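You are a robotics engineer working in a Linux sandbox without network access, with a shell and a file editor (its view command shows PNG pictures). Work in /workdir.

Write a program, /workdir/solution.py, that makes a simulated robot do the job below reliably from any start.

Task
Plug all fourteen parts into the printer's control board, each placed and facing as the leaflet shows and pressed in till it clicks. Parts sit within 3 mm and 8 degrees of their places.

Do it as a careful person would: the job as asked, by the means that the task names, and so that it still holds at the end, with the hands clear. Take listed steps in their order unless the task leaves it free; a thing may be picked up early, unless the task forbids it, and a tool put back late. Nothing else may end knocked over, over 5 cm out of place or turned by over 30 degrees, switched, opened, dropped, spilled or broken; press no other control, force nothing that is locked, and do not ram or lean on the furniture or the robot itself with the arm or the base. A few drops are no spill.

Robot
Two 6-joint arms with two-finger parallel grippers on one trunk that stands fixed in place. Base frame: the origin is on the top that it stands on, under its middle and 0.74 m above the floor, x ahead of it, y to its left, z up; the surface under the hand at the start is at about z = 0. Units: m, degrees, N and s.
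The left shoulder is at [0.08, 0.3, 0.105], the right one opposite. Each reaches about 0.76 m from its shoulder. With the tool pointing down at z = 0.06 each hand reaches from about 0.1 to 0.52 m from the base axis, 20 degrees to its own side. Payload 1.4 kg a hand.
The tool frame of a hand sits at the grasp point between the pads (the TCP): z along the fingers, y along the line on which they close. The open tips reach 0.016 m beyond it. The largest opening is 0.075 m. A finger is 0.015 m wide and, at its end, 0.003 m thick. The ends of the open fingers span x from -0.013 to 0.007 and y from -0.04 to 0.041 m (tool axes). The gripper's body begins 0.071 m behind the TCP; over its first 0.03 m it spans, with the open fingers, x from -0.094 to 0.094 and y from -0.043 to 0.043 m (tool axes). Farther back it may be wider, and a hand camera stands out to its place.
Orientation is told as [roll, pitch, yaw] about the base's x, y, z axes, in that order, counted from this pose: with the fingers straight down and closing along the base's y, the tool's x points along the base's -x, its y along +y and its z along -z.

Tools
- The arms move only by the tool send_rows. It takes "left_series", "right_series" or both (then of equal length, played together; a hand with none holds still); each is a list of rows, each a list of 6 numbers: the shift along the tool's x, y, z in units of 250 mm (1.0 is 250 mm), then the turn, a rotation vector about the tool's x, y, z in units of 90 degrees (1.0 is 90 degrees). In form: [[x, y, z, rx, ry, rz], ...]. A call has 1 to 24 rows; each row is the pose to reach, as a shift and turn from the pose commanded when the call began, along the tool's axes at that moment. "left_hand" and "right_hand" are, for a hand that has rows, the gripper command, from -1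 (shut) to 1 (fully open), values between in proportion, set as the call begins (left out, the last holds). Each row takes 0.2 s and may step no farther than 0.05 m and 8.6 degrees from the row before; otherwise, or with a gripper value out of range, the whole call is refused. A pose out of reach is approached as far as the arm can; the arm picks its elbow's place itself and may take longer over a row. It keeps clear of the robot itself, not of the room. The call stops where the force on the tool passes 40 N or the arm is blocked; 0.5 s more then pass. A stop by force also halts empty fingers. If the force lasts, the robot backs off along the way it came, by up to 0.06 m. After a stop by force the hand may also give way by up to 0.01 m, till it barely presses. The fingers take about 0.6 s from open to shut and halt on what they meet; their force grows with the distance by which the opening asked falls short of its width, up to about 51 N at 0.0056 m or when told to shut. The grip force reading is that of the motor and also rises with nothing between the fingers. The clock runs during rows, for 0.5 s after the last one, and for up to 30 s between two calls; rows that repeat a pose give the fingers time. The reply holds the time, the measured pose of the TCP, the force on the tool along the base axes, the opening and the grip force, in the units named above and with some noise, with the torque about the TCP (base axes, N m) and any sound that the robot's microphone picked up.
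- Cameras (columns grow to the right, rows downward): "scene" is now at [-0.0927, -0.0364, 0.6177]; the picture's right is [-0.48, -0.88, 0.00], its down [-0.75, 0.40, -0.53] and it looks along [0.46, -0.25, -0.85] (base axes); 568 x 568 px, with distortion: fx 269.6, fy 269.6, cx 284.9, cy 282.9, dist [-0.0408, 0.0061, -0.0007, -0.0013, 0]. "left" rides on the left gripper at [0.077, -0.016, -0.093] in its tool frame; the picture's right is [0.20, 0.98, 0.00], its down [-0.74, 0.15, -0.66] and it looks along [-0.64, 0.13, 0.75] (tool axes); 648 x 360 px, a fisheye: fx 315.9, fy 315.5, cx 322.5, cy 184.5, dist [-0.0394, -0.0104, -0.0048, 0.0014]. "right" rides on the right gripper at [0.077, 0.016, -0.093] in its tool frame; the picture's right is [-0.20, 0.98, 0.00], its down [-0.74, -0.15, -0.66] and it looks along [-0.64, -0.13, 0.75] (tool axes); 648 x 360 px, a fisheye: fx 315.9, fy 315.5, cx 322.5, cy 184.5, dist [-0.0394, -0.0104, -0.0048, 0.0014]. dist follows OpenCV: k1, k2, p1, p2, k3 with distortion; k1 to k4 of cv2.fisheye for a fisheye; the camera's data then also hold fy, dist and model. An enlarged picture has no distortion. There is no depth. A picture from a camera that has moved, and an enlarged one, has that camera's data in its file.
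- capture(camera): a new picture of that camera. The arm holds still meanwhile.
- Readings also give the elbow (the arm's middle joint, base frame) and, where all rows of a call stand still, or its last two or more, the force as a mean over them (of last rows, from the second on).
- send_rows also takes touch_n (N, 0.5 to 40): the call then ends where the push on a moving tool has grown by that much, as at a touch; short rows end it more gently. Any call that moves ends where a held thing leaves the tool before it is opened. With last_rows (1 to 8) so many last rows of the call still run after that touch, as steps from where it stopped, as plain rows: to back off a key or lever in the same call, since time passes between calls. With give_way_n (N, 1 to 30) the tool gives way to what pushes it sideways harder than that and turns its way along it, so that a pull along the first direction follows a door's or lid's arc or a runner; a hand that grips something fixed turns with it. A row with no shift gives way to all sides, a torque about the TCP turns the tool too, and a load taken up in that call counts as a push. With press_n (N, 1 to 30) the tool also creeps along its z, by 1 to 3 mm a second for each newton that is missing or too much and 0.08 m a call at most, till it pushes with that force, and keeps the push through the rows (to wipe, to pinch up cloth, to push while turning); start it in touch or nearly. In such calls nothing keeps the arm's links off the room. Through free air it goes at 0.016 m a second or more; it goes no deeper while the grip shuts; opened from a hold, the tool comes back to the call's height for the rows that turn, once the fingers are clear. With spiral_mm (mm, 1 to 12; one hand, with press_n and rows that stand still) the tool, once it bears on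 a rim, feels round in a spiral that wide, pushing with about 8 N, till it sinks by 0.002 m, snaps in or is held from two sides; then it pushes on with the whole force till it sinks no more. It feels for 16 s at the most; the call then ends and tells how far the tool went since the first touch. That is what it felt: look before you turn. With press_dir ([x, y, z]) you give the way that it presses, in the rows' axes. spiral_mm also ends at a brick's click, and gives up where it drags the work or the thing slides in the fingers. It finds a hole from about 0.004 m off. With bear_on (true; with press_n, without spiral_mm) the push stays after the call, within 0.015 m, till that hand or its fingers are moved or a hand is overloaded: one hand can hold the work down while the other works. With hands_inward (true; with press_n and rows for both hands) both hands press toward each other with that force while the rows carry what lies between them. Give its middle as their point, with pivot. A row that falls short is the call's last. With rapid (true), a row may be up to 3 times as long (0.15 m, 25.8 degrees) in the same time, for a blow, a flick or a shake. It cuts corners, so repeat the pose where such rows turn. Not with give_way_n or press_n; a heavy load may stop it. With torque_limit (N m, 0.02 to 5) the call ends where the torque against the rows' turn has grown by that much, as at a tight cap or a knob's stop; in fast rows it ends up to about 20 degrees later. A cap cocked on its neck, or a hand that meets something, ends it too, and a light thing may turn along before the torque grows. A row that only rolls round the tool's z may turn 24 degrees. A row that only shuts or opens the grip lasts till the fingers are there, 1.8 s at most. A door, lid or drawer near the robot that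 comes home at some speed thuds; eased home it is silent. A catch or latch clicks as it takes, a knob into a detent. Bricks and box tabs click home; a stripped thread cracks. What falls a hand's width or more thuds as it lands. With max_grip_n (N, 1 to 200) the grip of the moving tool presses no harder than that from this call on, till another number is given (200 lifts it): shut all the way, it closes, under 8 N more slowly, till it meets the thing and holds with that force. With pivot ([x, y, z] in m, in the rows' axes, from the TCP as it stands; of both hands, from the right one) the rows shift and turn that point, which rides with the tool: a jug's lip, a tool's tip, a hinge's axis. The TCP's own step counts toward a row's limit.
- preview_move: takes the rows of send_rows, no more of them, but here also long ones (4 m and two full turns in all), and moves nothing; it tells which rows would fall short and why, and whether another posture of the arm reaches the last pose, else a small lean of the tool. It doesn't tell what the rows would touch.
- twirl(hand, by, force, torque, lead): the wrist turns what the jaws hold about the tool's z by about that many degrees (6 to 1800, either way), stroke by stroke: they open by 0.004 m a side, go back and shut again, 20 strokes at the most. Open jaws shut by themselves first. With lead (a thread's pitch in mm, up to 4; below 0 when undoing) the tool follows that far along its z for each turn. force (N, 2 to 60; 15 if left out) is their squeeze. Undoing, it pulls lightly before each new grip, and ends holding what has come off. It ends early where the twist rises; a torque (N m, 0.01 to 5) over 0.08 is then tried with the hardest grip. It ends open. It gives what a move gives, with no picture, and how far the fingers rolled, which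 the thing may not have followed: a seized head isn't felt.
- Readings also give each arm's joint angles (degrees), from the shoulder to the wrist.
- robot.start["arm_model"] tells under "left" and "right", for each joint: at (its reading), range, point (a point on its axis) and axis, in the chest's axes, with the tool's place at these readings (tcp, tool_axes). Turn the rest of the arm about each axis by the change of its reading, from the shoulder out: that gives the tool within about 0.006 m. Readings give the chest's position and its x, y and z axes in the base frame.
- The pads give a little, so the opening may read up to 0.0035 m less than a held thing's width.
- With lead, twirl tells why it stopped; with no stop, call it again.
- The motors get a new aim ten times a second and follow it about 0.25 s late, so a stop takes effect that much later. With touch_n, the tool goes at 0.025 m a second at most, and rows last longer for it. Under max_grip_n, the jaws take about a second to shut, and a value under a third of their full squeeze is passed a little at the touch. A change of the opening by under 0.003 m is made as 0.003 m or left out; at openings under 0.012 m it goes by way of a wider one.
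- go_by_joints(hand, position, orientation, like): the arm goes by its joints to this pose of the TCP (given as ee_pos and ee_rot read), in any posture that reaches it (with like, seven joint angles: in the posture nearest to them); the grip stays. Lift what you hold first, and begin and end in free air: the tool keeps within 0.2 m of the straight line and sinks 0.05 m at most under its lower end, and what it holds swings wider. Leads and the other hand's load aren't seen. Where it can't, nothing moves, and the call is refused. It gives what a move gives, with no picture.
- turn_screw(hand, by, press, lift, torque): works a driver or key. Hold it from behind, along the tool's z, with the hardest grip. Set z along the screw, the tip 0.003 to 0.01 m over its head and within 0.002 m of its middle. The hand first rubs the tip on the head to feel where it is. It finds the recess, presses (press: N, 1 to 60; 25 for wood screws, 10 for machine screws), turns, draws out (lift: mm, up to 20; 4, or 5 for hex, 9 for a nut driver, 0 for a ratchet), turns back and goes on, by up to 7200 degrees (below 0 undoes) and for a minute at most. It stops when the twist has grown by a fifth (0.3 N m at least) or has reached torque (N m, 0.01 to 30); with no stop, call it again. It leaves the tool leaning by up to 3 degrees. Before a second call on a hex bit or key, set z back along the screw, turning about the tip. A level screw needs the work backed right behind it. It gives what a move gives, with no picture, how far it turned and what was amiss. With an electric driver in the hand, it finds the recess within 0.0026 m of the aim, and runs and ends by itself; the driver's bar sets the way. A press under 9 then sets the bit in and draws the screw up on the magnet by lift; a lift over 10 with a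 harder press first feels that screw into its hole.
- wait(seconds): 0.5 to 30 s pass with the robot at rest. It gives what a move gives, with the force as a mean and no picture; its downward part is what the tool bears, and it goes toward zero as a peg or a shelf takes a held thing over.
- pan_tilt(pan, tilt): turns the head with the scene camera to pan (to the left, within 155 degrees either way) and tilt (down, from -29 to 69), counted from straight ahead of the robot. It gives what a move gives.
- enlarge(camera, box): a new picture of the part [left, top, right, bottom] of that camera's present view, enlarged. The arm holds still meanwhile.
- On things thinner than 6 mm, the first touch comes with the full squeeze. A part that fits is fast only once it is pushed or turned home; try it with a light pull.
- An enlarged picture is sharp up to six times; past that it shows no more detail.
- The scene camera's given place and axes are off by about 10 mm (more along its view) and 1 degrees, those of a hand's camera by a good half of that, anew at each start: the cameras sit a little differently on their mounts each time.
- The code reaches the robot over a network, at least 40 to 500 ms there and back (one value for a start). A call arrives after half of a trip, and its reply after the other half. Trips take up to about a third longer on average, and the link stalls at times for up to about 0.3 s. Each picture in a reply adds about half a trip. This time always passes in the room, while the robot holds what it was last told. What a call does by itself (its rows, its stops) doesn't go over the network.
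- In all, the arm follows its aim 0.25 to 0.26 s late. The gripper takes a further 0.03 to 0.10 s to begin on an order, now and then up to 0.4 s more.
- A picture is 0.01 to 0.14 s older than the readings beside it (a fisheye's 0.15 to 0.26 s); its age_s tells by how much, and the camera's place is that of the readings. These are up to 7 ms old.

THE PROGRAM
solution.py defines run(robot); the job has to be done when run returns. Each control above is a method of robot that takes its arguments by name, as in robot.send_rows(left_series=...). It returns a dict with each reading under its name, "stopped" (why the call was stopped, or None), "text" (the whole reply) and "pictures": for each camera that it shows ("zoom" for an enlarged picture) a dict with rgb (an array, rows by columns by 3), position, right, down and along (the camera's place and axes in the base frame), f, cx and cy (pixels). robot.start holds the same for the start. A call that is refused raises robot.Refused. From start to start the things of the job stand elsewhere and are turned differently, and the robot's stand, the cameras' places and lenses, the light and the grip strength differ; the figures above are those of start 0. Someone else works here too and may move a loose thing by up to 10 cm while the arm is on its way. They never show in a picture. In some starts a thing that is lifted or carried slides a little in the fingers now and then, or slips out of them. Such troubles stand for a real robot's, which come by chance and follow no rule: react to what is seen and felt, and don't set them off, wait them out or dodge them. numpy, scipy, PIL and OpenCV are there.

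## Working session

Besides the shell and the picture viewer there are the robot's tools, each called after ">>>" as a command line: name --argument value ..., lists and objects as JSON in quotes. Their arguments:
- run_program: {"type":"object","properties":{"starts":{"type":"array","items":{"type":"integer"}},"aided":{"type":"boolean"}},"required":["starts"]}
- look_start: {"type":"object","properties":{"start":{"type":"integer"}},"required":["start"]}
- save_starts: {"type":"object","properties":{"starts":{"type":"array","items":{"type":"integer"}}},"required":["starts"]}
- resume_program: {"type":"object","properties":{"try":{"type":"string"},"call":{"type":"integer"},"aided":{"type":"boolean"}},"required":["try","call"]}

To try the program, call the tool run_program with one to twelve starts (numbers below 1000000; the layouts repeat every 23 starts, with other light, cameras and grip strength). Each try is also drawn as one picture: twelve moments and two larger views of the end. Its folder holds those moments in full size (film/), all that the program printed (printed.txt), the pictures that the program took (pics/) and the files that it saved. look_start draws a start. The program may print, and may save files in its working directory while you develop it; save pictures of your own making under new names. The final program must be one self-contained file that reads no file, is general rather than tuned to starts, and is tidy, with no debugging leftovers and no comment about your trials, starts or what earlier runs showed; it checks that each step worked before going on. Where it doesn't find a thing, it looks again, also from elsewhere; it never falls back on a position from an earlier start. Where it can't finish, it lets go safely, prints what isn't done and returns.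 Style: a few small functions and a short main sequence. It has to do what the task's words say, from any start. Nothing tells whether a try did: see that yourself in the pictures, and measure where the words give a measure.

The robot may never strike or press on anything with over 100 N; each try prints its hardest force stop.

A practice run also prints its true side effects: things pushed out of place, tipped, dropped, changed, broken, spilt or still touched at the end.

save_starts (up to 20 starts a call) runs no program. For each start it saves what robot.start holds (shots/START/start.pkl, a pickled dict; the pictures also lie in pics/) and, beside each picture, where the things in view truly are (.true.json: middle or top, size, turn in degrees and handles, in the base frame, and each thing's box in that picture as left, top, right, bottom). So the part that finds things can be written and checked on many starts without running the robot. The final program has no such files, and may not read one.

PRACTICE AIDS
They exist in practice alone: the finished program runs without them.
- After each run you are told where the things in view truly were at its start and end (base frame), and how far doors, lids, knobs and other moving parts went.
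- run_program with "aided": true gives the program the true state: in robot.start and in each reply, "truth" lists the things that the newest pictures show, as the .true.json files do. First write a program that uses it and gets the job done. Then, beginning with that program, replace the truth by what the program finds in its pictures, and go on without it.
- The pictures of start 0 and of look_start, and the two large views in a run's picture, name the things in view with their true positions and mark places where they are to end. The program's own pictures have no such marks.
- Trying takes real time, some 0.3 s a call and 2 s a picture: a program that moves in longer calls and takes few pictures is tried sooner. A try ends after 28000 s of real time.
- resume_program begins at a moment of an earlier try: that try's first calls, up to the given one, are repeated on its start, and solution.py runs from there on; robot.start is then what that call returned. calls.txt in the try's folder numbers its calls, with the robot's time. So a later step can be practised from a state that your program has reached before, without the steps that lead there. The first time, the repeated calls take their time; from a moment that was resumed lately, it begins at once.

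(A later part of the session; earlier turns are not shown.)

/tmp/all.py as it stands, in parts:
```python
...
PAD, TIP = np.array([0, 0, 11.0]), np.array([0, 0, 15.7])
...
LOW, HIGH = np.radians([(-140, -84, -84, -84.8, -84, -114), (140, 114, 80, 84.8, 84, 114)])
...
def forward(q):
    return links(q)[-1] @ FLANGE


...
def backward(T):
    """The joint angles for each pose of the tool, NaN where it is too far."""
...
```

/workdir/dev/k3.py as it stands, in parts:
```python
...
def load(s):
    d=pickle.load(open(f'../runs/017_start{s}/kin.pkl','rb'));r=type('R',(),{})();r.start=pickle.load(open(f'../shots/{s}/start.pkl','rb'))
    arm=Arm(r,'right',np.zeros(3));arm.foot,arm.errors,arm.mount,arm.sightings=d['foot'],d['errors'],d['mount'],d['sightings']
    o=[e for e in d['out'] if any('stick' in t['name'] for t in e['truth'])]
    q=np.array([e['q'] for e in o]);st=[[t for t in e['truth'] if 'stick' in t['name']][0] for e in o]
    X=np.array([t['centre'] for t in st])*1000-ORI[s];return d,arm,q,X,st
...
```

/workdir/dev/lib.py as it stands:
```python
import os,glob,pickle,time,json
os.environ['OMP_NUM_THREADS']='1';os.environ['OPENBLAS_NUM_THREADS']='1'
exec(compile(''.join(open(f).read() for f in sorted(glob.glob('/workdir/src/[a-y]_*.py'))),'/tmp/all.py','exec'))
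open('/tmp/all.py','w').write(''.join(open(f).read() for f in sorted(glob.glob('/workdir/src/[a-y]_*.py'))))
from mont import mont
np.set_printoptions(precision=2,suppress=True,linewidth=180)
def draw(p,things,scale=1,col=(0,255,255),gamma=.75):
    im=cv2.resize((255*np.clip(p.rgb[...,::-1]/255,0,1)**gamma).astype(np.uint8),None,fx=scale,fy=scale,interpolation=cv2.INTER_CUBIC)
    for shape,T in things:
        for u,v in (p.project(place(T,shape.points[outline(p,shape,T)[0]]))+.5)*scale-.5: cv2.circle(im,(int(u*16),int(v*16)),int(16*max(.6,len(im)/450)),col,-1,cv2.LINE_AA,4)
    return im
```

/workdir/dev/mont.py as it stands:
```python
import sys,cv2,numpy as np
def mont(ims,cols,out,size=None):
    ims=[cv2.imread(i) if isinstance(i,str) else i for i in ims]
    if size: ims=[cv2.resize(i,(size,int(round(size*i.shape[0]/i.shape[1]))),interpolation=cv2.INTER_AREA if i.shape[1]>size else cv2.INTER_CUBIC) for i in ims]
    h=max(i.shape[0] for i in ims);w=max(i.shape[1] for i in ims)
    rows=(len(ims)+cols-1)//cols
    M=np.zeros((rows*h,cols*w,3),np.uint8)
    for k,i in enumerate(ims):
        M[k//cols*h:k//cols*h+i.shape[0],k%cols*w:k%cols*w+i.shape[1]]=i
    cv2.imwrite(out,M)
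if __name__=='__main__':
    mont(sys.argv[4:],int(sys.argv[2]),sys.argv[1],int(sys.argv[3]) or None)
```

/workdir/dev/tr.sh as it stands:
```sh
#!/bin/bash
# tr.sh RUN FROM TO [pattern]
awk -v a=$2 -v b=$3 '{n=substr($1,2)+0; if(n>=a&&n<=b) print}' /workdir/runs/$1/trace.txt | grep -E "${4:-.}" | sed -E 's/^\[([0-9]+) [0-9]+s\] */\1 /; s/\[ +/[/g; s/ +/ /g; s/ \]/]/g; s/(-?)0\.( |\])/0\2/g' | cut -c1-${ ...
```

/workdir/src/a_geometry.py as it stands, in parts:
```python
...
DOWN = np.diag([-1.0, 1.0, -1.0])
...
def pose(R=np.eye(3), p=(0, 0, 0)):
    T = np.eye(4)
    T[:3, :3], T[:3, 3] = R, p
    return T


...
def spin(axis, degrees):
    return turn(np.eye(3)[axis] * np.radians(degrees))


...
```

>>> run_program --starts '[1,3,10,11,15,16]'

```text
start 1: the program ran to its end; ended at 3170 s after 1147 calls; force stops 1, the hardest at 45 N; side effects: none; picture: runs/021_start1/film.png
truly, at the start (base frame, m): stepper driver middle [0.288, -0.04, 0.016], turned 102.0 degrees; stepper driver middle [0.3, -0.095, 0.018], turned -168.0 degrees; stepper driver middle [0.237, -0.153, 0.016], turned 165.0 degrees; stepper driver middle [0.241, -0.482, 0.016], turned 24.0 degrees; stepper driver middle [0.271, -0.156, 0.02], turned 99.0 degrees; red blade fuse middle [0.43, -0.168, 0.011], turned -112.0 degrees; blue blade fuse middle [0.374, -0.085, 0.011], turned -145.0 degrees; yellow blade fuse middle [0.404, -0.324, 0.011], turned 43.0 degrees; terminal block middle [0.112, -0.248, 0.007], turned 86.0 degrees; terminal block middle [0.211, -0.074, 0.015], turned -122.0 degrees; heater relay middle [0.279, -0.559, 0.016], turned -125.0 degrees; wireless card middle [0.268, -0.52, 0.027], turned -90.0 degrees; firmware stick middle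 [0.213, -0.52, 0.031], turned -90.0 degrees; board fan middle [0.268, -0.605, 0.02], turned -90.0 degrees; drop off tray middle [0.458, 0.27, 0.03], turned -90.0 degrees; electronics board middle [0.298, -0.35, 0.01], turned -90.0 degrees
truly, at the end (base frame, m): stepper driver middle [0.3, -0.394, 0.035], turned -90.0 degrees; stepper driver middle [0.3, -0.364, 0.035], turned -90.0 degrees; stepper driver middle [0.3, -0.304, 0.035], turned -90.0 degrees; stepper driver middle [0.3, -0.334, 0.035], turned -90.0 degrees; stepper driver middle [0.3, -0.274, 0.035], turned -91.0 degrees; red blade fuse middle [0.255, -0.272, 0.033], turned 90.0 degrees; blue blade fuse middle [0.255, -0.308, 0.033], turned 89.0 degrees; yellow blade fuse middle [0.255, -0.344, 0.033], turned 89.0 degrees; terminal block middle [0.107, -0.256, 0.007], turned 69.0 degrees; terminal block middle [0.211, -0.278, 0.033], turned -91.0 degrees; heater relay middle [0.3, -0.431, 0.038], turned -90.0 degrees; wireless card middle [0.211, -0.372, 0.04], turned -90.0 degrees; firmware stick middle [0.211, -0.422, 0.044], turned -90.0 degrees; board fan middle [0.255, -0.406, 0.038], turned -90.0 degrees; drop off tray middle [0.458, 0.27, 0.03], turned -90.0 degrees; control board case middle [0.258, -0.35, 0.023], turned -90.0 degrees
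A yellow fuse doesn't seem to sit as the leaflet shows.
13 of 14 parts clicked home.
Not plugged in: terminal block
step5+(70:stopped in row 9 () step3+ step6+(218:fingers can't get ;250:fingers didn't get;266:fingers didn't get) step3+(348:fingers didn't get) step2+ heat2+ red2+ blue2+ yell3+ boar1+ term8+(741:fingers can't get ;763:out of reach;765:stopped in row 19 ;781:fingers can't get ) term0 FAILED(1002:arm fell short) wire1+ firm1+ term0 FAILED(1106:arm fell short) | sim 3170 real 2885 s

start 3: the program ran to its end; ended at 3298 s after 1155 calls; force stops 0; side effects: none; picture: runs/021_start3/film.png
truly, at the start (base frame, m): stepper driver middle [0.179, 0.155, 0.016], turned 116.0 degrees; stepper driver middle [0.389, 0.143, 0.016], turned -101.0 degrees; stepper driver middle [0.406, -0.09, 0.016], turned -141.0 degrees; stepper driver middle [0.42, 0.021, 0.016], turned 60.0 degrees; stepper driver middle [0.373, -0.151, 0.016], turned -140.0 degrees; red blade fuse middle [0.361, -0.068, 0.011], turned -12.0 degrees; blue blade fuse middle [0.301, 0.136, 0.011], turned -167.0 degrees; yellow blade fuse middle [0.28, -0.022, 0.011], turned -18.0 degrees; terminal block middle [0.118, -0.187, 0.007], turned 36.0 degrees; terminal block middle [0.144, -0.253, 0.007], turned 18.0 degrees; heater relay middle [0.372, -0.289, 0.016], turned -47.0 degrees; wireless card middle [0.268, -0.32, 0.027], turned -90.0 degrees; firmware stick middle [0.213, -0.32, 0.031], turned -90.0 degrees; board fan middle [0.268, -0.405, 0.02], turned -90.0 degrees; site model leaflet middle [0.572, -0.375, 0.133], turned -90.0 degrees; drop off tray middle [0.458, 0.47, 0.03], turned -90.0 degrees
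truly, at the end (base frame, m): stepper driver middle [0.3, -0.194, 0.035], turned -91.0 degrees; stepper driver middle [0.3, -0.164, 0.035], turned -90.0 degrees; stepper driver middle [0.3, -0.104, 0.035], turned -90.0 degrees; stepper driver middle [0.3, -0.134, 0.035], turned -90.0 degrees; stepper driver middle [0.3, -0.074, 0.035], turned -90.0 degrees; red blade fuse middle [0.255, -0.072, 0.033], turned 90.0 degrees; blue blade fuse middle [0.255, -0.108, 0.033], turned 90.0 degrees; yellow blade fuse middle [0.255, -0.144, 0.033], turned 90.0 degrees; terminal block middle [0.211, -0.078, 0.033], turned -90.0 degrees; terminal block middle [0.144, -0.253, 0.007], turned 18.0 degrees; heater relay middle [0.3, -0.231, 0.038], turned -90.0 degrees; wireless card middle [0.211, -0.172, 0.04], turned -90.0 degrees; firmware stick middle [0.211, -0.222, 0.044], turned -90.0 degrees; board fan middle [0.255, -0.206, 0.038], turned -90.0 degrees; drop off tray middle [0.458, 0.47, 0.03], turned -90.0 degrees; control board leaflet middle [0.567, 0.066, 0.133], turned -89.0 degrees
A terminal block doesn't seem to sit as the leaflet shows.
13 of 14 parts clicked home.
Not plugged in: terminal block
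step2+ step2+ step3+ step2+ step3+ heat2+ red3+ blue3+ yell3+ boar1+ term3+ term9 FAILED(713:fingers can't get ;731:fingers didn't get;749:fingers didn't get;766:out of reach) wire1+ firm1+ term1 FAILED(958:fingers can't get ;970:fingers can't get ;982:fingers can't get ;1002:fingers didn't get) | sim 3298 real 2857 s

start 10: the program ran to its end; ended at 2936 s after 1032 calls; force stops 0; side effects: none; picture: runs/021_start10/film.png
truly, at the start (base frame, m): stepper driver middle [0.452, 0.083, 0.016], turned -107.0 degrees; stepper driver middle [0.338, 0.146, 0.008], turned 100.0 degrees; stepper driver middle [0.438, 0.023, 0.016], turned 143.0 degrees; stepper driver middle [0.427, -0.159, 0.016], turned -153.0 degrees; stepper driver middle [0.448, -0.223, 0.016], turned -88.0 degrees; red blade fuse middle [0.346, -0.011, 0.011], turned 168.0 degrees; blue blade fuse middle [0.352, 0.106, 0.011], turned -12.0 degrees; yellow blade fuse middle [0.444, -0.069, 0.011], turned 82.0 degrees; terminal block middle [0.195, -0.137, 0.007], turned -2.0 degrees; terminal block middle [0.266, -0.062, 0.015], turned -7.0 degrees; heater relay middle [0.467, -0.37, 0.016], turned 138.0 degrees; wireless card middle [0.318, -0.37, 0.027], turned -90.0 degrees; firmware stick middle [0.263, -0.37, 0.031], turned -90.0 degrees; board fan middle [0.318, -0.455, 0.02], turned -90.0 degrees; electronics board middle [0.348, -0.2, 0.01], turned -90.0 degrees; control board case middle [0.308, -0.2, 0.023], turned -90.0 degrees
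truly, at the end (base frame, m): stepper driver middle [0.35, -0.214, 0.035], turned -90.0 degrees; stepper driver middle [0.35, -0.244, 0.035], turned -90.0 degrees; stepper driver middle [0.35, -0.184, 0.035], turned -90.0 degrees; stepper driver middle [0.35, -0.124, 0.035], turned -90.0 degrees; stepper driver middle [0.35, -0.154, 0.035], turned -91.0 degrees; red blade fuse middle [0.305, -0.122, 0.033], turned 91.0 degrees; blue blade fuse middle [0.305, -0.158, 0.033], turned 90.0 degrees; yellow blade fuse middle [0.305, -0.194, 0.033], turned 90.0 degrees; terminal block middle [0.261, -0.174, 0.033], turned -90.0 degrees; terminal block middle [0.261, -0.128, 0.033], turned -90.0 degrees; heater relay middle [0.35, -0.281, 0.038], turned -90.0 degrees; wireless card middle [0.261, -0.222, 0.04], turned -91.0 degrees; firmware stick middle [0.261, -0.272, 0.044], turned -91.0 degrees; board fan middle [0.305, -0.256, 0.038], turned -90.0 degrees; drop off tray middle [0.508, 0.42, 0.03], turned -90.0 degrees
A yellow fuse doesn't seem to sit as the leaflet shows.
14 of 14 parts clicked home.
step3+ step3-T+ step2-T+ step2+ step3+ heat3+ red6+(462:part is held wrong;490:part is held wrong) blue5+(587:fingers didn't get) yell4+(712:part is held wrong;747:out of reach;759:out of reach) boar1+ term3+ term2+ wire1+ firm1+ | sim 2936 real 2663 s

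start 11: the program ran to its end; ended at 4265 s after 1403 calls; force stops 0; side effects: none; picture: runs/021_start11/film.png
truly, at the start (base frame, m): stepper driver middle [0.355, -0.031, 0.019], turned -180.0 degrees; stepper driver middle [0.439, 0.016, 0.016], turned 56.0 degrees; stepper driver middle [0.355, -0.133, 0.019], turned 180.0 degrees; stepper driver middle [0.409, -0.146, 0.019], turned 0.0 degrees; stepper driver middle [0.477, -0.338, 0.016], turned -105.0 degrees; red blade fuse middle [0.423, -0.11, 0.011], turned 145.0 degrees; blue blade fuse middle [0.462, -0.063, 0.011], turned -19.0 degrees; yellow blade fuse middle [0.425, -0.416, 0.011], turned 179.0 degrees; terminal block middle [0.182, -0.19, 0.007], turned 131.0 degrees; terminal block middle [0.195, -0.065, 0.007], turned 3.0 degrees; heater relay middle [0.383, -0.521, 0.016], turned 162.0 degrees; wireless card middle [0.318, -0.47, 0.027], turned -90.0 degrees; firmware stick middle [0.263, -0.47, 0.031], turned -90.0 degrees; board fan middle [0.318, -0.555, 0.02], turned -90.0 degrees; drop off tray middle [0.508, 0.32, 0.03], turned -90.0 degrees; control board case middle [0.308, -0.3, 0.023], turned -90.0 degrees
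truly, at the end (base frame, m): stepper driver middle [0.35, -0.314, 0.035], turned -90.0 degrees; stepper driver middle [0.35, -0.284, 0.035], turned -90.0 degrees; stepper driver middle [0.35, -0.344, 0.035], turned -90.0 degrees; stepper driver middle [0.35, -0.224, 0.035], turned -90.0 degrees; stepper driver middle [0.35, -0.254, 0.035], turned -90.0 degrees; red blade fuse middle [0.305, -0.222, 0.033], turned 91.0 degrees; blue blade fuse middle [0.305, -0.258, 0.033], turned 90.0 degrees; yellow blade fuse middle [0.305, -0.294, 0.033], turned 90.0 degrees; terminal block middle [0.261, -0.228, 0.033], turned -90.0 degrees; terminal block middle [0.261, -0.274, 0.033], turned -90.0 degrees; heater relay middle [0.35, -0.381, 0.038], turned 90.0 degrees; wireless card middle [0.261, -0.322, 0.04], turned -89.0 degrees; firmware stick middle [0.261, -0.372, 0.044], turned -91.0 degrees; board fan middle [0.305, -0.356, 0.038], turned -90.0 degrees; drop off tray middle [0.508, 0.32, 0.03], turned -90.0 degrees; control board case middle [0.308, -0.3, 0.023], turned -90.0 degrees
14 of 14 parts clicked home.
step3+ step3+(106:part isn't there) step15+(184:part isn't there;204:fingers didn't get;226:fingers didn't get;246:fingers didn't get) step3+ step8----T+(623:fingers didn't get;635:part isn't there;647:part isn't there;679:fingers didn't get) heat3+ red3+ blue3+ yell3+ boar1+ term3+ term3+ wire1+ firm1+ | sim 4265 real 3782 s

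start 15: the program ran to its end; ended at 3844 s after 1333 calls; force stops 0; side effects: none; picture: runs/021_start15/film.png
truly, at the start (base frame, m): stepper driver middle [0.357, -0.059, 0.02], turned -8.0 degrees; stepper driver middle [0.208, -0.061, 0.016], turned 42.0 degrees; stepper driver middle [0.409, -0.23, 0.016], turned -2.0 degrees; stepper driver middle [0.365, -0.289, 0.016], turned -1.0 degrees; stepper driver middle [0.406, -0.502, 0.016], turned 175.0 degrees; red blade fuse middle [0.374, -0.137, 0.011], turned 149.0 degrees; blue blade fuse middle [0.293, -0.013, 0.007], turned 96.0 degrees; yellow blade fuse middle [0.295, -0.203, 0.011], turned -41.0 degrees; terminal block middle [0.14, -0.159, 0.01], turned -115.0 degrees; terminal block middle [0.113, -0.232, 0.007], turned -128.0 degrees; heater relay middle [0.423, -0.427, 0.016], turned -56.0 degrees; wireless card middle [0.268, -0.52, 0.027], turned -90.0 degrees; firmware stick middle [0.213, -0.52, 0.031], turned -90.0 degrees; board fan middle [0.268, -0.605, 0.02], turned -90.0 degrees; drop off tray middle [0.458, 0.27, 0.03], turned -90.0 degrees; electronics board middle [0.298, -0.35, 0.01], turned -90.0 degrees
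truly, at the end (base frame, m): stepper driver middle [0.3, -0.364, 0.035], turned -90.0 degrees; stepper driver middle [0.3, -0.394, 0.035], turned -90.0 degrees; stepper driver middle [0.3, -0.304, 0.035], turned -90.0 degrees; stepper driver middle [0.3, -0.274, 0.035], turned -90.0 degrees; stepper driver middle [0.3, -0.334, 0.035], turned -91.0 degrees; red blade fuse middle [0.255, -0.272, 0.033], turned 91.0 degrees; blue blade fuse middle [0.255, -0.308, 0.033], turned 90.0 degrees; yellow blade fuse middle [0.255, -0.344, 0.033], turned 90.0 degrees; terminal block middle [0.211, -0.278, 0.033], turned -89.0 degrees; terminal block middle [0.105, -0.24, 0.007], turned -94.0 degrees; heater relay middle [0.3, -0.431, 0.038], turned 91.0 degrees; wireless card middle [0.211, -0.372, 0.041], turned -90.0 degrees; firmware stick middle [0.211, -0.422, 0.044], turned -90.0 degrees; board fan middle [0.255, -0.406, 0.038], turned -90.0 degrees; drop off tray middle [0.458, 0.27, 0.03], turned -90.0 degrees; control board case middle [0.258, -0.35, 0.023], turned -90.0 degrees
13 of 14 parts clicked home.
Not plugged in: terminal block
step3+ step3+ step3+ step2+ step3+ heat3+ red3+ blue3+ yell3+ boar1+ term6+(687:fingers didn't get;709:fingers didn't get;733:fingers didn't get;744:no view of part) term0 FAILED(836:fingers can't get ;850:fingers can't get ;866:fingers can't get ;878:fingers can't get ) wire1+ firm1+ term2 FAILED(1120:fingers can't get ;1136:fingers can't get ;1152:fingers can't get ;1173:out of reach) | sim 3844 real 3461 s

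start 16: the program crashed; ended at 1654 s after 519 calls; force stops 0; side effects: none; picture: runs/021_start16/film.png
truly, at the start (base frame, m): stepper driver middle [0.466, 0.142, 0.012], turned 0.0 degrees; stepper driver middle [0.356, 0.15, 0.01], turned 61.0 degrees; stepper driver middle [0.459, 0.013, 0.016], turned -175.0 degrees; stepper driver middle [0.417, -0.153, 0.016], turned -55.0 degrees; stepper driver middle [0.442, -0.241, 0.016], turned -133.0 degrees; red blade fuse middle [0.451, -0.086, 0.011], turned -27.0 degrees; blue blade fuse middle [0.402, 0.133, 0.009], turned -151.0 degrees; yellow blade fuse middle [0.46, -0.047, 0.011], turned 151.0 degrees; terminal block middle [0.193, -0.026, 0.007], turned -24.0 degrees; terminal block middle [0.139, -0.175, 0.007], turned 72.0 degrees; heater relay middle [0.461, -0.162, 0.016], turned 151.0 degrees; wireless card middle [0.318, -0.37, 0.027], turned -90.0 degrees; firmware stick middle [0.263, -0.37, 0.031], turned -90.0 degrees; board fan middle [0.318, -0.455, 0.02], turned -90.0 degrees; electronics board middle [0.348, -0.2, 0.01], turned -90.0 degrees; control board case middle [0.308, -0.2, 0.023], turned -90.0 degrees
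truly, at the end (base frame, m): stepper driver middle [0.466, 0.142, 0.012], turned 0.0 degrees; stepper driver middle [0.319, 0.203, 0.01], turned 78.0 degrees; stepper driver middle [0.35, -0.184, 0.035], turned -90.0 degrees; red blade fuse middle [0.451, -0.086, 0.011], turned -27.0 degrees; blue blade fuse middle [0.414, 0.206, 0.003], turned -164.0 degrees; yellow blade fuse middle [0.46, -0.047, 0.011], turned 151.0 degrees; terminal block middle [0.193, -0.026, 0.007], turned -24.0 degrees; terminal block middle [0.139, -0.175, 0.007], turned 72.0 degrees; heater relay middle [0.461, -0.162, 0.016], turned 151.0 degrees; wireless card middle [0.318, -0.37, 0.027], turned -90.0 degrees; firmware stick middle [0.263, -0.37, 0.031], turned -90.0 degrees; board fan middle [0.318, -0.455, 0.02], turned -90.0 degrees; drop off tray middle [0.508, 0.42, 0.03], turned -90.0 degrees; control board leaflet middle [0.616, 0.017, 0.133], turned -91.0 degrees; electronics board middle [0.348, -0.2, 0.01], turned -90.0 degrees; control board case middle [0.308, -0.2, 0.023], turned -90.0 degrees
e_as_main
  File "<frozen runpy>", line 88, in _run_code
  File "solution.py", line 1540, in <lambda>
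    new = lambda *a, **k: f(old, *a, **k)
                          ~^^^^^^^^^^^^^^
  File "solution.py", line 1673, in _
    try: old(Spy(robot))
         ~~~^^^^^^^^^^^^
  File "solution.py", line 1498, in run
    left = [(kind, seat) for kind, seat in left if not install(job, kind, seat)]
                                                       ~~~~~~~^^^^^^^^^^^^^^^^^
  File "solution.py", line 1540, in <lambda>
    new = lambda *a, **k: f(old, *a, **k)
                          ~^^^^^^^^^^^^^^
  File "solution.py", line 1667, in _
    DEV['marks'] = []; n, m = len(DEV['hitches']), DEV['moves']; r = old(job, kind, seat)
                                                                     ~~~^^^^^^^^^^^^^^^^^
  File "solution.py", line 1482, in install
    if not work_on(job, kind, seat):
           ~~~~~~~^^^^^^^^^^^^^^^^^
  File "solution.py", line 1540, in <lambda>
    new = lambda *a, **k: f(old, *a, **k)
                          ~^^^^^^^^^^^^^^
  File "solution.py", line 1679, in _
    return old(job, kind, seat)
  File "solution.py", line 1470, in work_on
    carry_out(job, kind, move)
    ~~~~~~~~~^^^^^^^^^^^^^^^^^
  File "solution.py", line 1430, in carry_out
    move = move._replace(hold=take(job, kind, move))
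                              ~~~~^^^^^^^^^^^^^^^^^
  File "solution.py", line 1310, in take
    arm.reach(lifted(move.tool, -1.5 * low))
    ~~~~~~~~~^^^^^^^^^^^^^^^^^^^^^^^^^^^^^^^
  File "solution.py", line 1540, in <lambda>
    new = lambda *a, **k: f(old, *a, **k)
                          ~^^^^^^^^^^^^^^
  File "solution.py", line 1604, in _
    old(arm, T); DEV['miss'] = arm.miss(T)
    ~~~^^^^^^^^
  File "solution.py", line 843, in reach
    self.glide(lifted(T, 12))
    ~~~~~~~~~~^^^^^^^^^^^^^^^
  File "solution.py", line 1540, in <lambda>
    new = lambda *a, **k: f(old, *a, **k)
                          ~^^^^^^^^^^^^^^
  File "solution.py", line 1601, in _
    old(arm, T, *a); DEV['miss'] = arm.miss(T); DEV['target'] = T
    ~~~^^^^^^^^^^^^
  File "solution.py", line 837, in glide
    shares = np.linspace(0, 1, int(max(norm(move[:3]) / pace, norm(move[3:]) / DEGREE / 3)) + 2)[1:]
                               ~~~^^^^^^^^^^^^^^^^^^^^^^^^^^^^^^^^^^^^^^^^^^^^^^^^^^^^^^^^^
ValueError: cannot convert float NaN to integer
```

```bash
cd /workdir/dev && W=175 ./tr.sh 021_start1 720 1010 'plan|HITCH|look|text|====|fingers [0-9]' | grep -v 'fingers [1-9]' | head -70
```

```text
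722 text: ['heard: snap']
730 look board fan odds 1614 per 1.0 at [-2.2 -56.2 38.] moved [0.4 -0.1 0] up [-0.0, 0.0, 1.0] turned 0 rested [-0.2 0.2 0.5] lead 786 in 2
730 ===== terminal block 11
741 look terminal block odds 952 per 2.0 at [-147.6 104. 9.] moved [6.2 -8.3 -24.8] up [-0.02, 1.0, 0.09] turned 167 rested [-0.6 0 0.1] lead 52 in 4
741 HITCH the fingers can't get at the part
758 look terminal block odds 849 per 1.7 at [-148. 104.2 9.8] moved [5.5 -8. -23.2] up [0.07, 0.97, 0.24] turned 168 rested [-0.6 0.1 0.1] lead 69 in 4
758 plan 3s right LAY z lean 43 15 pad [0.3 10.4 9.] width 18.0 open 36.3 to [-15.7 220 15.1] q [52. 8. 45. 77. 14. -75.]
763 HITCH out of reach
765 text: ['the right forearm leant on something, up to 33 N', 'stopped in row 19 (right hand): the arm was blocked; the commanded pose is now the measured one']
765 HITCH stopped in row 19 (right hand): the arm was blocked; the commanded pose is now the measured one
766 text: ['the right forearm leant on something, up to 5 N']
781 look terminal block odds 851 per 1.7 at [-147.7 104.1 9.7] moved [5.8 -8.1 -23.3] up [0.06, 0.99, 0.15] turned 168 rested [-0.6 0 0.1] lead 48 in 4
781 HITCH the fingers can't get at the part
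798 look terminal block odds 875 per 1.8 at [-147.7 103.9 9.4] moved [6.1 -8.5 -24.4] up [0.04, 0.99, 0.12] turned 168 rested [-0.6 0 0.1] lead 77 in 4
798 plan 3s right LAY x lean 31 10 pad [0 7.2 -1.1] width 22.0 open 35.5 to [-56.9 -215.3 15.1] q [61. -11. 53. 77. 8. -106.]
803 HITCH out of reach
805 HITCH the arm fell short
821 look terminal block odds 825 per 1.7 at [-148.1 104.2 10.3] moved [5.6 -8.2 -23.6] up [0.06, 0.97, 0.25] turned 167 rested [-0.6 0 0.1] lead 61 in 4
821 HITCH the fingers can't get at the part
838 look terminal block odds 840 per 1.7 at [-148.2 104.2 9.5] moved [5.4 -8. -23.5] up [0.07, 0.97, 0.25] turned 168 rested [-0.6 0.1 0.1] lead 72 in 4
838 HITCH the fingers can't get at the part
855 look terminal block odds 840 per 1.8 at [-148.3 103.8 10.4] moved [5.5 -8.7 -23.5] up [0.33, 0.9, 0.3] turned 170 rested [-0.6 0.1 0.2] lead 15 in 4
855 plan 3s right LAY z lean 43 5 pad [6.8 9.4 9.] width 18.0 open 35.5 to [-15.7 220 15.1] q [40 8. 46. 76. 16. -65.]
860 HITCH out of reach
862 text: ['stopped in row 17 (right hand): the force on the tool passed its limit at 45 N (the readings are from after the stop); the commanded pose is now the measured one']
862 HITCH stopped in row 17 (right hand): the force on the tool passed its limit at 45 N (the readings are from after the stop); the commanded pose is now the measured one
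879 look terminal block odds 790 per 2.0 at [-146.7 104.5 8.5] moved [6.1 -7.1 -25.8] up [0.8, 0.32, -0.51] turned 120 rested [0 0 0] lead 5 in 4
879 plan 3s right LAY y lean 37 45 pad [13.5 0 0.5] width 14.0 open 30.2 to [-56.1 -257.5 21.8] q [53. 4. 46. 74. 11. -59.]
884 HITCH out of reach
886 HITCH the arm fell short
903 look terminal block odds 880 per 1.9 at [-147.3 103.5 11.2] moved [6.1 -8.6 -21.8] up [0.39, 0.91, 0.16] turned 171 rested [-0.6 0 0.1] lead 49 in 4
903 plan 3s right LAY x lean 39 10 pad [0 9.3 4.6] width 22.0 open 38.2 to [-15.7 220 15.1] q [40 6. 46. 75. -8. 64.]
909 fingers 0 -> 0.0 miss [-1. -3.1 -0.5] shift [0.4 1. 1.4] F [2.0, 0.9, -0.4]
911 HITCH the fingers didn't get the part
922 HITCH no view of the part
922 look terminal block odds 888 per 2.4 at [-151. 92.1 3.8] moved [7.1 -12.8 -32.6] up [0.99, 0.15, -0.04] turned 135 rested [0 0 0] lead 30 in 2
930 HITCH the arm fell short
935 look terminal block odds 1218 per 2.6 at [-48.7 277. 15.1] moved [-1.2 1.7 -7.2] up [-0.0, 1.0, 0.0] turned 168 rested [-0.6 0.8 -0.7] lead 88 in 2
935 plan 2s right LAY x lean 5 5 pad [0 -1.1 9.2] width 22.0 open 36.0 to [-20.3 271.9 15.1] q [70 6. 32. 51. -4. -79.]
940 fingers 0 -> 20.9 miss [1. 0.5 0.9] shift [-0.2 0 0.1] F [0.0, -0.8, -1.0]
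952 look terminal block odds 1107 per 2.2 at [-24.8 278.4 15.1] moved [0.2 -1.6 0] up [0.0, 1.0, -0.0] turned 1 rested [0.2 0 -1.2] lead 108 in 2
952 plan 1s right UP x lean 40 45 pad [0 0.7 9.9] width 22.0 open 36.0 to [-25.4 220 8.5] q [75. 39. 2. 78. -25. -38.]
957 fingers 0 -> 21.2 miss [-0.4 -0.6 1.9] shift [0 0.1 0.1] F [-0.4, -3.8, 0.9]
969 look terminal block odds 966 per 2.2 at [-23.6 221.4 17.3] moved [0.9 1.4 -0.5] up [0.0, -0.0, 1.0] turned 5 rested [0.6 0.4 -1.4] lead 262 in 2
969 plan 0s right PLUG y lean 0 0 pad [-3. -0.1 16.3] width 14.2 open 28.2 to [-46. 72.1 23.5] q [52. 3. 31. 53. 1. -40]
974 fingers 0 -> 12.9 miss [0.1 -0.1 0] shift [-0.1 0.2 0.1] F [0.8, 2.0, 0.0]
988 text: ['heard: snap']
995 look terminal block odds 595 per 1.4 at [-46.7 71.7 33.1] moved [-0.3 0 0.3] up [-0.0, 0.0, 1.0] turned 1 rested [-0.2 -0.4 -0.9] lead 247 in 2
995 ===== terminal block 12
1002 HITCH the arm fell short
```

View /workdir/runs/021_start1/film.png

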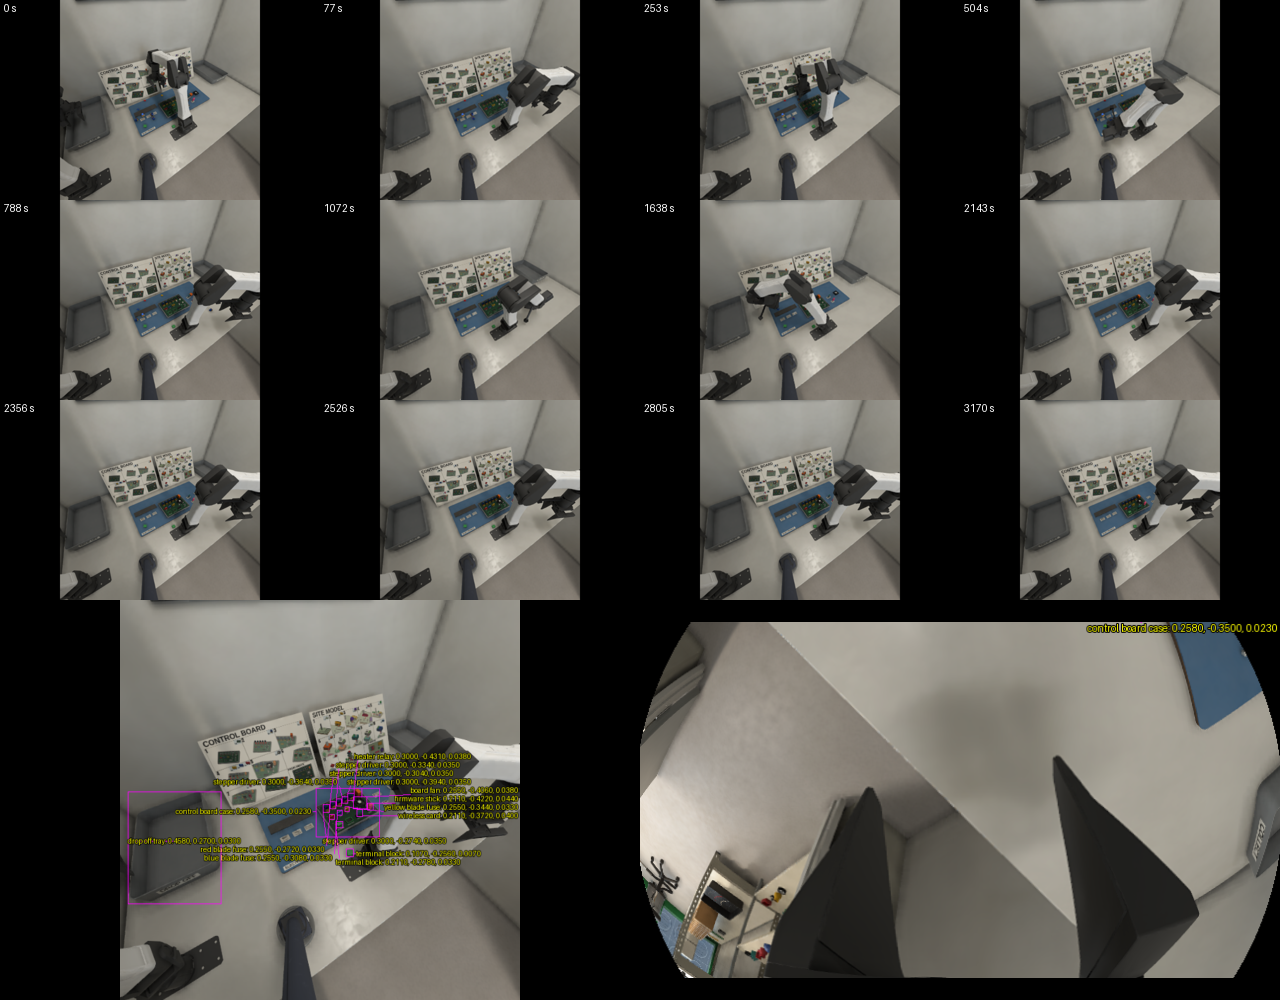

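```bash
cd /workdir/dev && W=165 ./tr.sh 021_start3 700 800 'plan|HITCH|look|text|====|fingers 0'; echo; W=165 ./tr.sh 021_start15 670 870 'plan|HITCH|look|text|====|fingers 0' | head -32; sed -n 760,767p ../runs/021_start1/calls.txt | cut -c1-200; ls ../runs/021_start1 | grep -v '^v\|state'
```

```text
706 look terminal block odds 512 per 1.4 at [-46.5 74. 26.2] moved [-0.8 1.5 -6.6] up [-0.05, 0.4, -0.91] turned 156 rested [0.1 0 -0.1] lead 99 in 4
706 ===== terminal block 12
713 look terminal block odds 988 per 2.2 at [-113.9 -102.2 7.4] moved [-0.1 0.2 -0.4] up [0.71, 0.71, -0.04] turned 43 rested [0 0 0] lead 77 in 3
713 HITCH the fingers can't get at the part
725 look terminal block odds 981 per 2.0 at [-113.8 -102.5 7.1] moved [0.1 -0.3 -0.3] up [-0.0, 1.0, 0.0] turned 45 rested [-0.3 -0.7 -2.5] lead 123 in 2
725 plan 3s right LAY z lean 30 15 pad [-0.6 9.4 9.3] width 18.6 open 40.9 to [-36.9 135.3 15.1] q [59. -9. 52. 76. 0 -104.]
731 HITCH the fingers didn't get the part
742 look terminal block odds 1293 per 2.6 at [-113. -102.8 7.1] moved [0.8 -0.3 0] up [-0.0, 1.0, 0.0] turned 1 rested [-0.2 0.2 0.3] lead 158 in 2
742 plan 3s right LAY z lean 30 15 pad [-0.6 9.4 9.3] width 18.6 open 40.9 to [-36.9 135.3 15.1] q [59. -9. 52. 76. -1. -105.]
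749 HITCH the fingers didn't get the part
761 look terminal block odds 988 per 2.1 at [-113.9 -102.6 7.1] moved [-0.9 0.2 0] up [-0.0, 1.0, 0.0] turned 0 rested [-0.1 -0.3 -1.1] lead 106 in 2
761 plan 3s right LAY z lean 30 15 pad [-0.6 9.4 9.3] width 18.6 open 40.9 to [-36.9 135.3 15.1] q [60 -9. 52. 76. 0 -104.]
766 HITCH out of reach
769 HITCH the arm fell short
781 look terminal block odds 1002 per 2.1 at [-114.1 -102.6 7.1] moved [-0.2 0 0] up [-0.0, 1.0, 0.0] turned 0 rested [-0.2 -0.6 -2.1] lead 102 in 2
781 plan 4s right LAY z lean 30 15 pad [-0.6 9.4 9.3] width 18.6 open 40.9 to [-36.9 135.3 15.1] q [60 -10 53. 76. 0 -104.]
786 HITCH out of reach
798 look terminal block odds 1296 per 2.6 at [-113.2 -102.8 7.1] moved [0.9 -0.2 0] up [-0.0, 1.0, 0.0] turned 0 rested [-0.4 0.4 0.7] lead 158 in 2
798 plan 3s right LAY z lean 30 15 pad [-0.6 9.4 9.3] width 18.6 open 40.9 to [-36.9 135.3 15.1] q [60 -9. 52. 76. -1. -105.]

671 look board fan odds 1649 per 1.0 at [-1.6 -56. 38.] moved [0.3 -0.4 0] up [0.0, -0.0, 1.0] turned 0 rested [0.2 -0.4 -0.9] lead 808 in 2
671 ===== terminal block 11
680 look terminal block odds 992 per 2.2 at [-146.5 117.9 9.6] moved [6.7 -8.7 -26.6] up [0.63, 0.68, -0.39] turned 85 rested [-0.2 -0.5 -0.2] lead 97 in 3
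680 plan 2s right LAY y lean 44 20 pad [11.3 -0.1 5.2] width 14.2 open 28.2 to [-20.3 252. 19.] q [26. 5. 46. 75. 25. -72.]
685 fingers 0 -> 0.0 miss [-0.7 0.4 -0.6] shift [0 0.1 0] F [-0.8, -1.0, -0.6]
687 HITCH the fingers didn't get the part
703 look terminal block odds 903 per 2.4 at [-151.4 120.7 10.7] moved [7.8 -9.5 -24.8] up [0.96, 0.15, -0.22] turned 172 rested [-0.1 0 0] lead 111 in 4
703 plan 3s right LAY z lean 25 20 pad [11.2 7.2 9.3] width 18.6 open 30.8 to [-20.3 252. 19.] q [38. -6. 49. 72. -3. 60]
709 HITCH the fingers didn't get the part
725 look terminal block odds 964 per 2.5 at [-148.7 121. 4.3] moved [11. -10.3 -32.] up [-0.99, 0.01, -0.11] turned 93 rested [0 0 0] lead 28 in 4
725 plan 4s right LAY z lean 33 20 pad [-10.3 -7. 9.3] width 18.6 open 32.1 to [-20.4 251.9 19.] q [38. 8. 44. 70 -1. 41.]
731 fingers 0 -> 0.0 miss [0.5 0.1 0.1] shift [0.4 0.8 1.8] F [1.5, 0.0, 0.9]
733 HITCH the fingers didn't get the part
744 HITCH no view of the part
744 look terminal block odds 1127 per 2.4 at [-153.1 109.5 8.] moved [9.3 -11.6 -27.8] up [-0.8, 0.59, 0.0] turned 24 rested [0 0 0] lead 8 in 2
754 HITCH no view of the part
754 look terminal block odds 1055 per 2.2 at [-153.5 110 6.9] moved [8.9 -11.1 -28.8] up [-0.8, 0.6, -0.02] turned 26 rested [0 0 0] lead 17 in 2
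759 look terminal block odds 935 per 1.9 at [-118.1 189.3 9.3] moved [1.6 -2.7 -4.7] up [0.0, -0.0, -1.0] turned 144 rested [0 -0.1 -0.6] lead 454 in 2
759 plan 2s right LAY y lean 35 45 pad [5.7 -0.1 1.7] width 14.2 open 28.2 to [-37. -295.4 21.8] q [63. 25. 24. 76. -1. 0]
764 fingers 0 -> 13.0 miss [0.1 -0.1 -0.1] shift [0.2 0 0.1] F [0.1, -2.2, -0.1]
777 look terminal block odds 971 per 2.3 at [-43. -299.2 19.] moved [1.9 0.7 -1.2] up [-1.0, 0.0, 0.0] turned 10 rested [-0.4 -0.7 -1.6] lead 288 in 2
777 plan 1s right UP y lean 40 45 pad [1.5 -0.1 8.] width 14.2 open 28.2 to [-65.2 -219.7 8.9] q [-87. 46. -13. 75. 33. 58.]
782 fingers 0 -> 13.0 miss [0.3 -0.6 -0.1] shift [-0.1 0 0] F [0.4, -0.7, 0.4]
794 look terminal block odds 1038 per 2.2 at [-67.1 -221.8 17.3] moved [-2.5 -1.4 -0.8] up [0.0, -0.0, 1.0] turned 5 rested [-0.7 -1.4 -2.2] lead 345 in 2
794 plan 0s right PLUG y lean 0 0 pad [-3. -0.1 16.3] width 14.2 open 28.2 to [-46. 71.9 23.5] q [-63. 17. 15. 57. -2. -16.]
799 fingers 0 -> 13.0 miss [-0.1 0.4 -0.2] shift [0.1 0.1 0.1] F [1.9, -0.2, 0.0]
814 text: ['heard: snap']
821 look terminal block odds 698 per 1.7 at [-46.8 71. 33.1] moved [-0.3 -0.5 0.3] up [0.0, -0.0, 1.0] turned 1 rested [-0.2 -0.3 -0.7] lead 253 in 2
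821 ===== terminal block 12
836 look terminal block odds 1026 per 2.3 at [-153.6 108.8 7.8] moved [7.8 -11.7 -27.3] up [-0.76, 0.64, -0.11] turned 161 rested [-0.6 0 -0.1] lead 100 in 4
836 HITCH the fingers can't get at the part
850 look terminal block odds 1025 per 2.1 at [-154. 109.9 6.7] moved [7.5 -10.9 -28.3] up [-0.08, 0.97, -0.23] turned 175 rested [-0.6 0 -0.1] lead 79 in 3
760 2189.8 s send_rows
761 2190.7 s send_rows
762 2191.4 s send_rows
763 2192.2 s send_rows
764 2193.4 s send_rows
765 2197.7 s send_rows
766 2202.8 s send_rows
767 2202.9 s capture
calls.txt
film
film.png
log.pkl
pics
printed.txt
solution.py
trace.txt
```

```bash
cd /workdir/dev && cat > v1.py <<'E'
import sys,glob,cv2,numpy as np
# v1.py RUN FROM TO [cols] [size]
run,a,b=sys.argv[1],int(sys.argv[2]),int(sys.argv[3]);cols=int(sys.argv[4]) if len(sys.argv)>4 else 5;s=int(sys.argv[5]) if len(sys.argv)>5 else 300
fs=[f for f in sorted(glob.glob(f'/workdir/runs/{run}/v*.jpg')) if a<=int(f.split('/v')[-1][:4])<=b and (len(sys.argv)<7 or sys.argv[6] in f)]
def sq(im):
    k=s/max(im.shape[:2]);im=cv2.resize(im,None,fx=k,fy=k,interpolation=cv2.INTER_AREA);o=np.zeros((s,s,3),np.uint8);o[:im.shape[0],:im.shape[1]]=im[:s,:s];return o
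ims=[sq(cv2.imread(f)) for f in fs][:30];ims+=[0*ims[0]]*(-len(ims)%cols)
cv2.imwrite('/tmp/a.png',np.vstack([np.hstack(ims[k:k+cols]) for k in range(0,len(ims),cols)]));print(len(fs))
E
python3 v1.py 021_start1 731 760 4 330
```

```text
11
```

View /tmp/a.png

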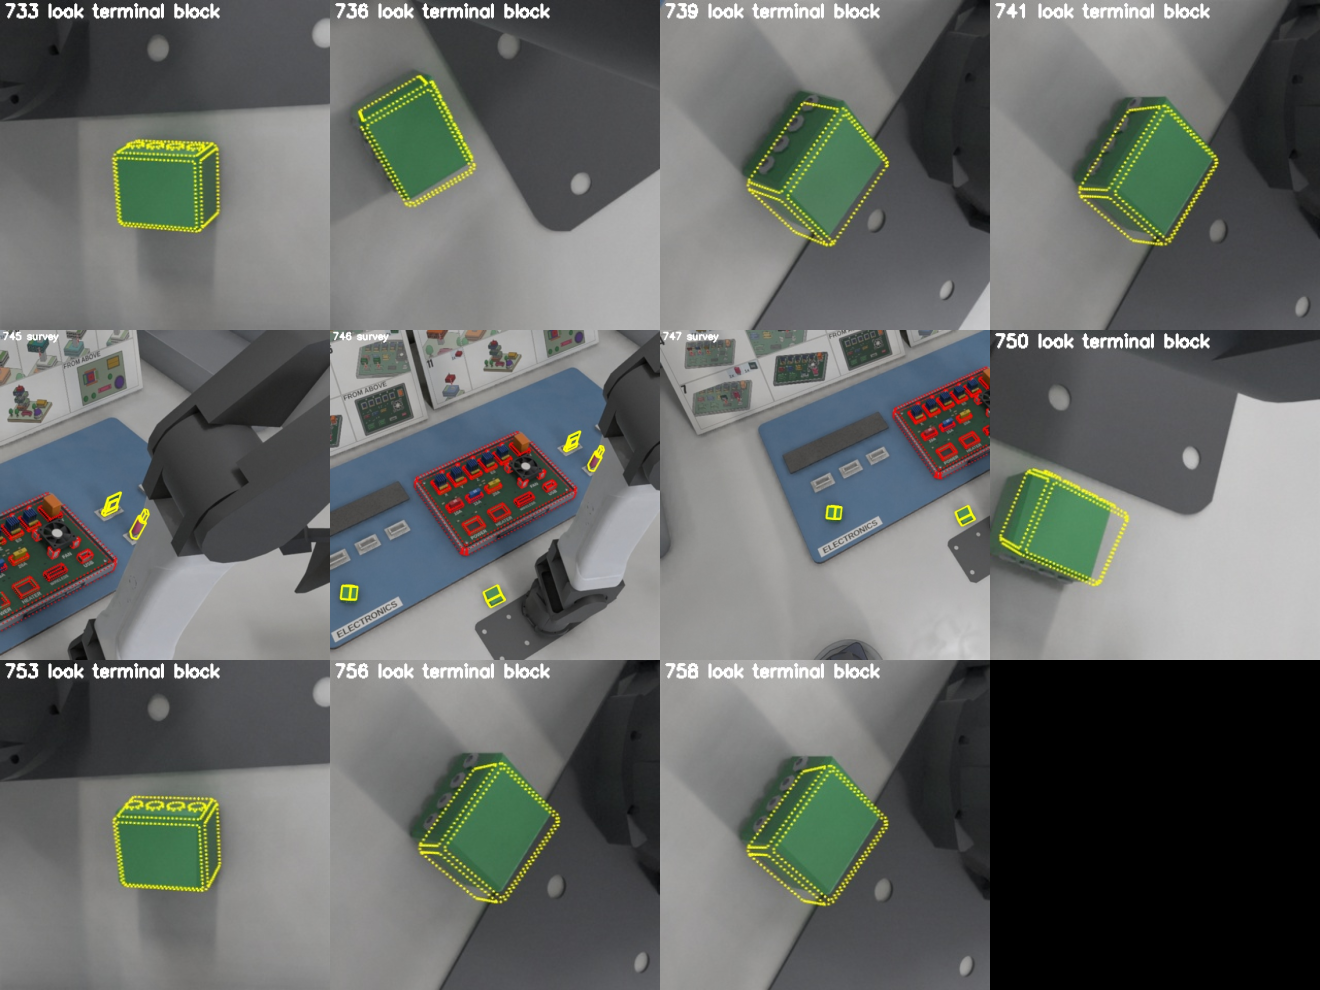

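```bash
cd /workdir/dev && cat > k1.py <<'E'
from lib import *
for r in (50,60,70,80,90,100,110,120,140,160):
    s=f'r {r}:'
    for lean in (0,10,20,30,40,50):
        # wrist plane = xz ; tool leaning inward, J6 = 90
        best=None
        for j6 in (0,90):
            for side in (0,):
                R=spin(1,lean)@DOWN
                T=pose(R@spin(2,j6));T[:3,3]=np.array([r,0,14])-T[:3,:3]@TIP
                q=np.degrees(backward(T));ok=((q>np.degrees(LOW))&(q<np.degrees(HIGH))).all()
                if j6==90: s+=' %d:%s'%(lean,str(q[:4].round().astype(int).tolist()).replace(' ','') if ok else '-')
    print(s)
print(forward(np.radians([0,0,0,90,0,0])))
E
python3 k1.py; for s in $(seq 0 19); do python3 - $s <<'E'
import json,sys,numpy as np
s=sys.argv[1];th={}
for c in ('scene','right','left'):
    for t in json.load(open(f'/workdir/shots/{s}/pics/000_{c}.true.json'))['things']: th[t['name'],tuple(t['centre'])]=t
d=sorted((round(np.hypot(t['centre'][0]-.06,t['centre'][1]+.3)*1000),t['name'].split()[0][:4]) for t in th.values() if t['name'].split()[-1] in('driver','fuse','block','relay'))
print(s,len(d),' '.join(f'{n}{r}' for r,n in d if r<175 or r>500),end=' | ')
E
done
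```

```text
r 50: 0:[-41,-51,65,76] 10:[-28,-38,63,75] 20:[-21,-25,59,74] 30:[-17,-12,56,75] 40:[-15,1,52,76] 50:[-13,13,48,79]
r 60: 0:[-36,-48,65,74] 10:[-26,-35,62,73] 20:[-20,-22,58,73] 30:[-16,-10,54,74] 40:[-14,3,50,77] 50:[-12,14,45,80]
r 70: 0:[-32,-46,64,72] 10:[-23,-33,60,71] 20:[-18,-20,56,72] 30:[-15,-7,52,74] 40:[-13,5,48,77] 50:[-12,16,43,80]
r 80: 0:[-29,-43,63,70] 10:[-22,-30,59,70] 20:[-17,-17,55,71] 30:[-14,-5,50,74] 40:[-13,7,45,77] 50:[-11,18,41,81]
r 90: 0:[-26,-40,62,68] 10:[-20,-27,58,69] 20:[-16,-15,53,71] 30:[-14,-3,48,74] 40:[-12,9,43,78] 50:[-11,19,38,82]
r 100: 0:[-24,-37,61,66] 10:[-18,-24,56,67] 20:[-15,-12,51,70] 30:[-13,0,46,74] 40:[-11,11,41,78] 50:[-10,21,36,83]
r 110: 0:[-22,-34,60,64] 10:[-17,-22,55,66] 20:[-14,-10,49,70] 30:[-12,2,44,74] 40:[-11,12,38,79] 50:[-10,23,33,84]
r 120: 0:[-20,-31,59,62] 10:[-16,-19,53,65] 20:[-14,-7,47,69] 30:[-12,4,42,74] 40:[-11,14,36,79] 50:[-10,25,30,85]
r 140: 0:[-17,-26,56,59] 10:[-14,-14,50,64] 20:[-12,-3,43,69] 30:[-11,8,37,75] 40:[-10,18,31,81] 50:-
r 160: 0:[-15,-21,53,57] 10:[-13,-9,46,63] 20:[-11,1,39,69] 30:[-10,12,32,75] 40:[-9,22,26,82] 50:-
[[ -1.    0.    0.  221. ]
 [  0.    1.    0.    0. ]
 [ -0.    0.   -1.  188.7]
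 [  0.    0.    0.    1. ]]
0 11  | 1 11 term74 | 2 11 term166 | 3 11 term96 term127 step552 | 4 11  | 5 11  | 6 10  | 7 11  | 8 11 term140 | 9 11 term169 term174 | 10 11 step526 step548 | 11 11 term164 | 12 11 term146 | 13 11  | 14 11 term136 | 15 11 term86 term162 | 16 11 term148 step507 step539 blue552 step600 | 17 11  | 18 11 term150 | 19 11  | 
```

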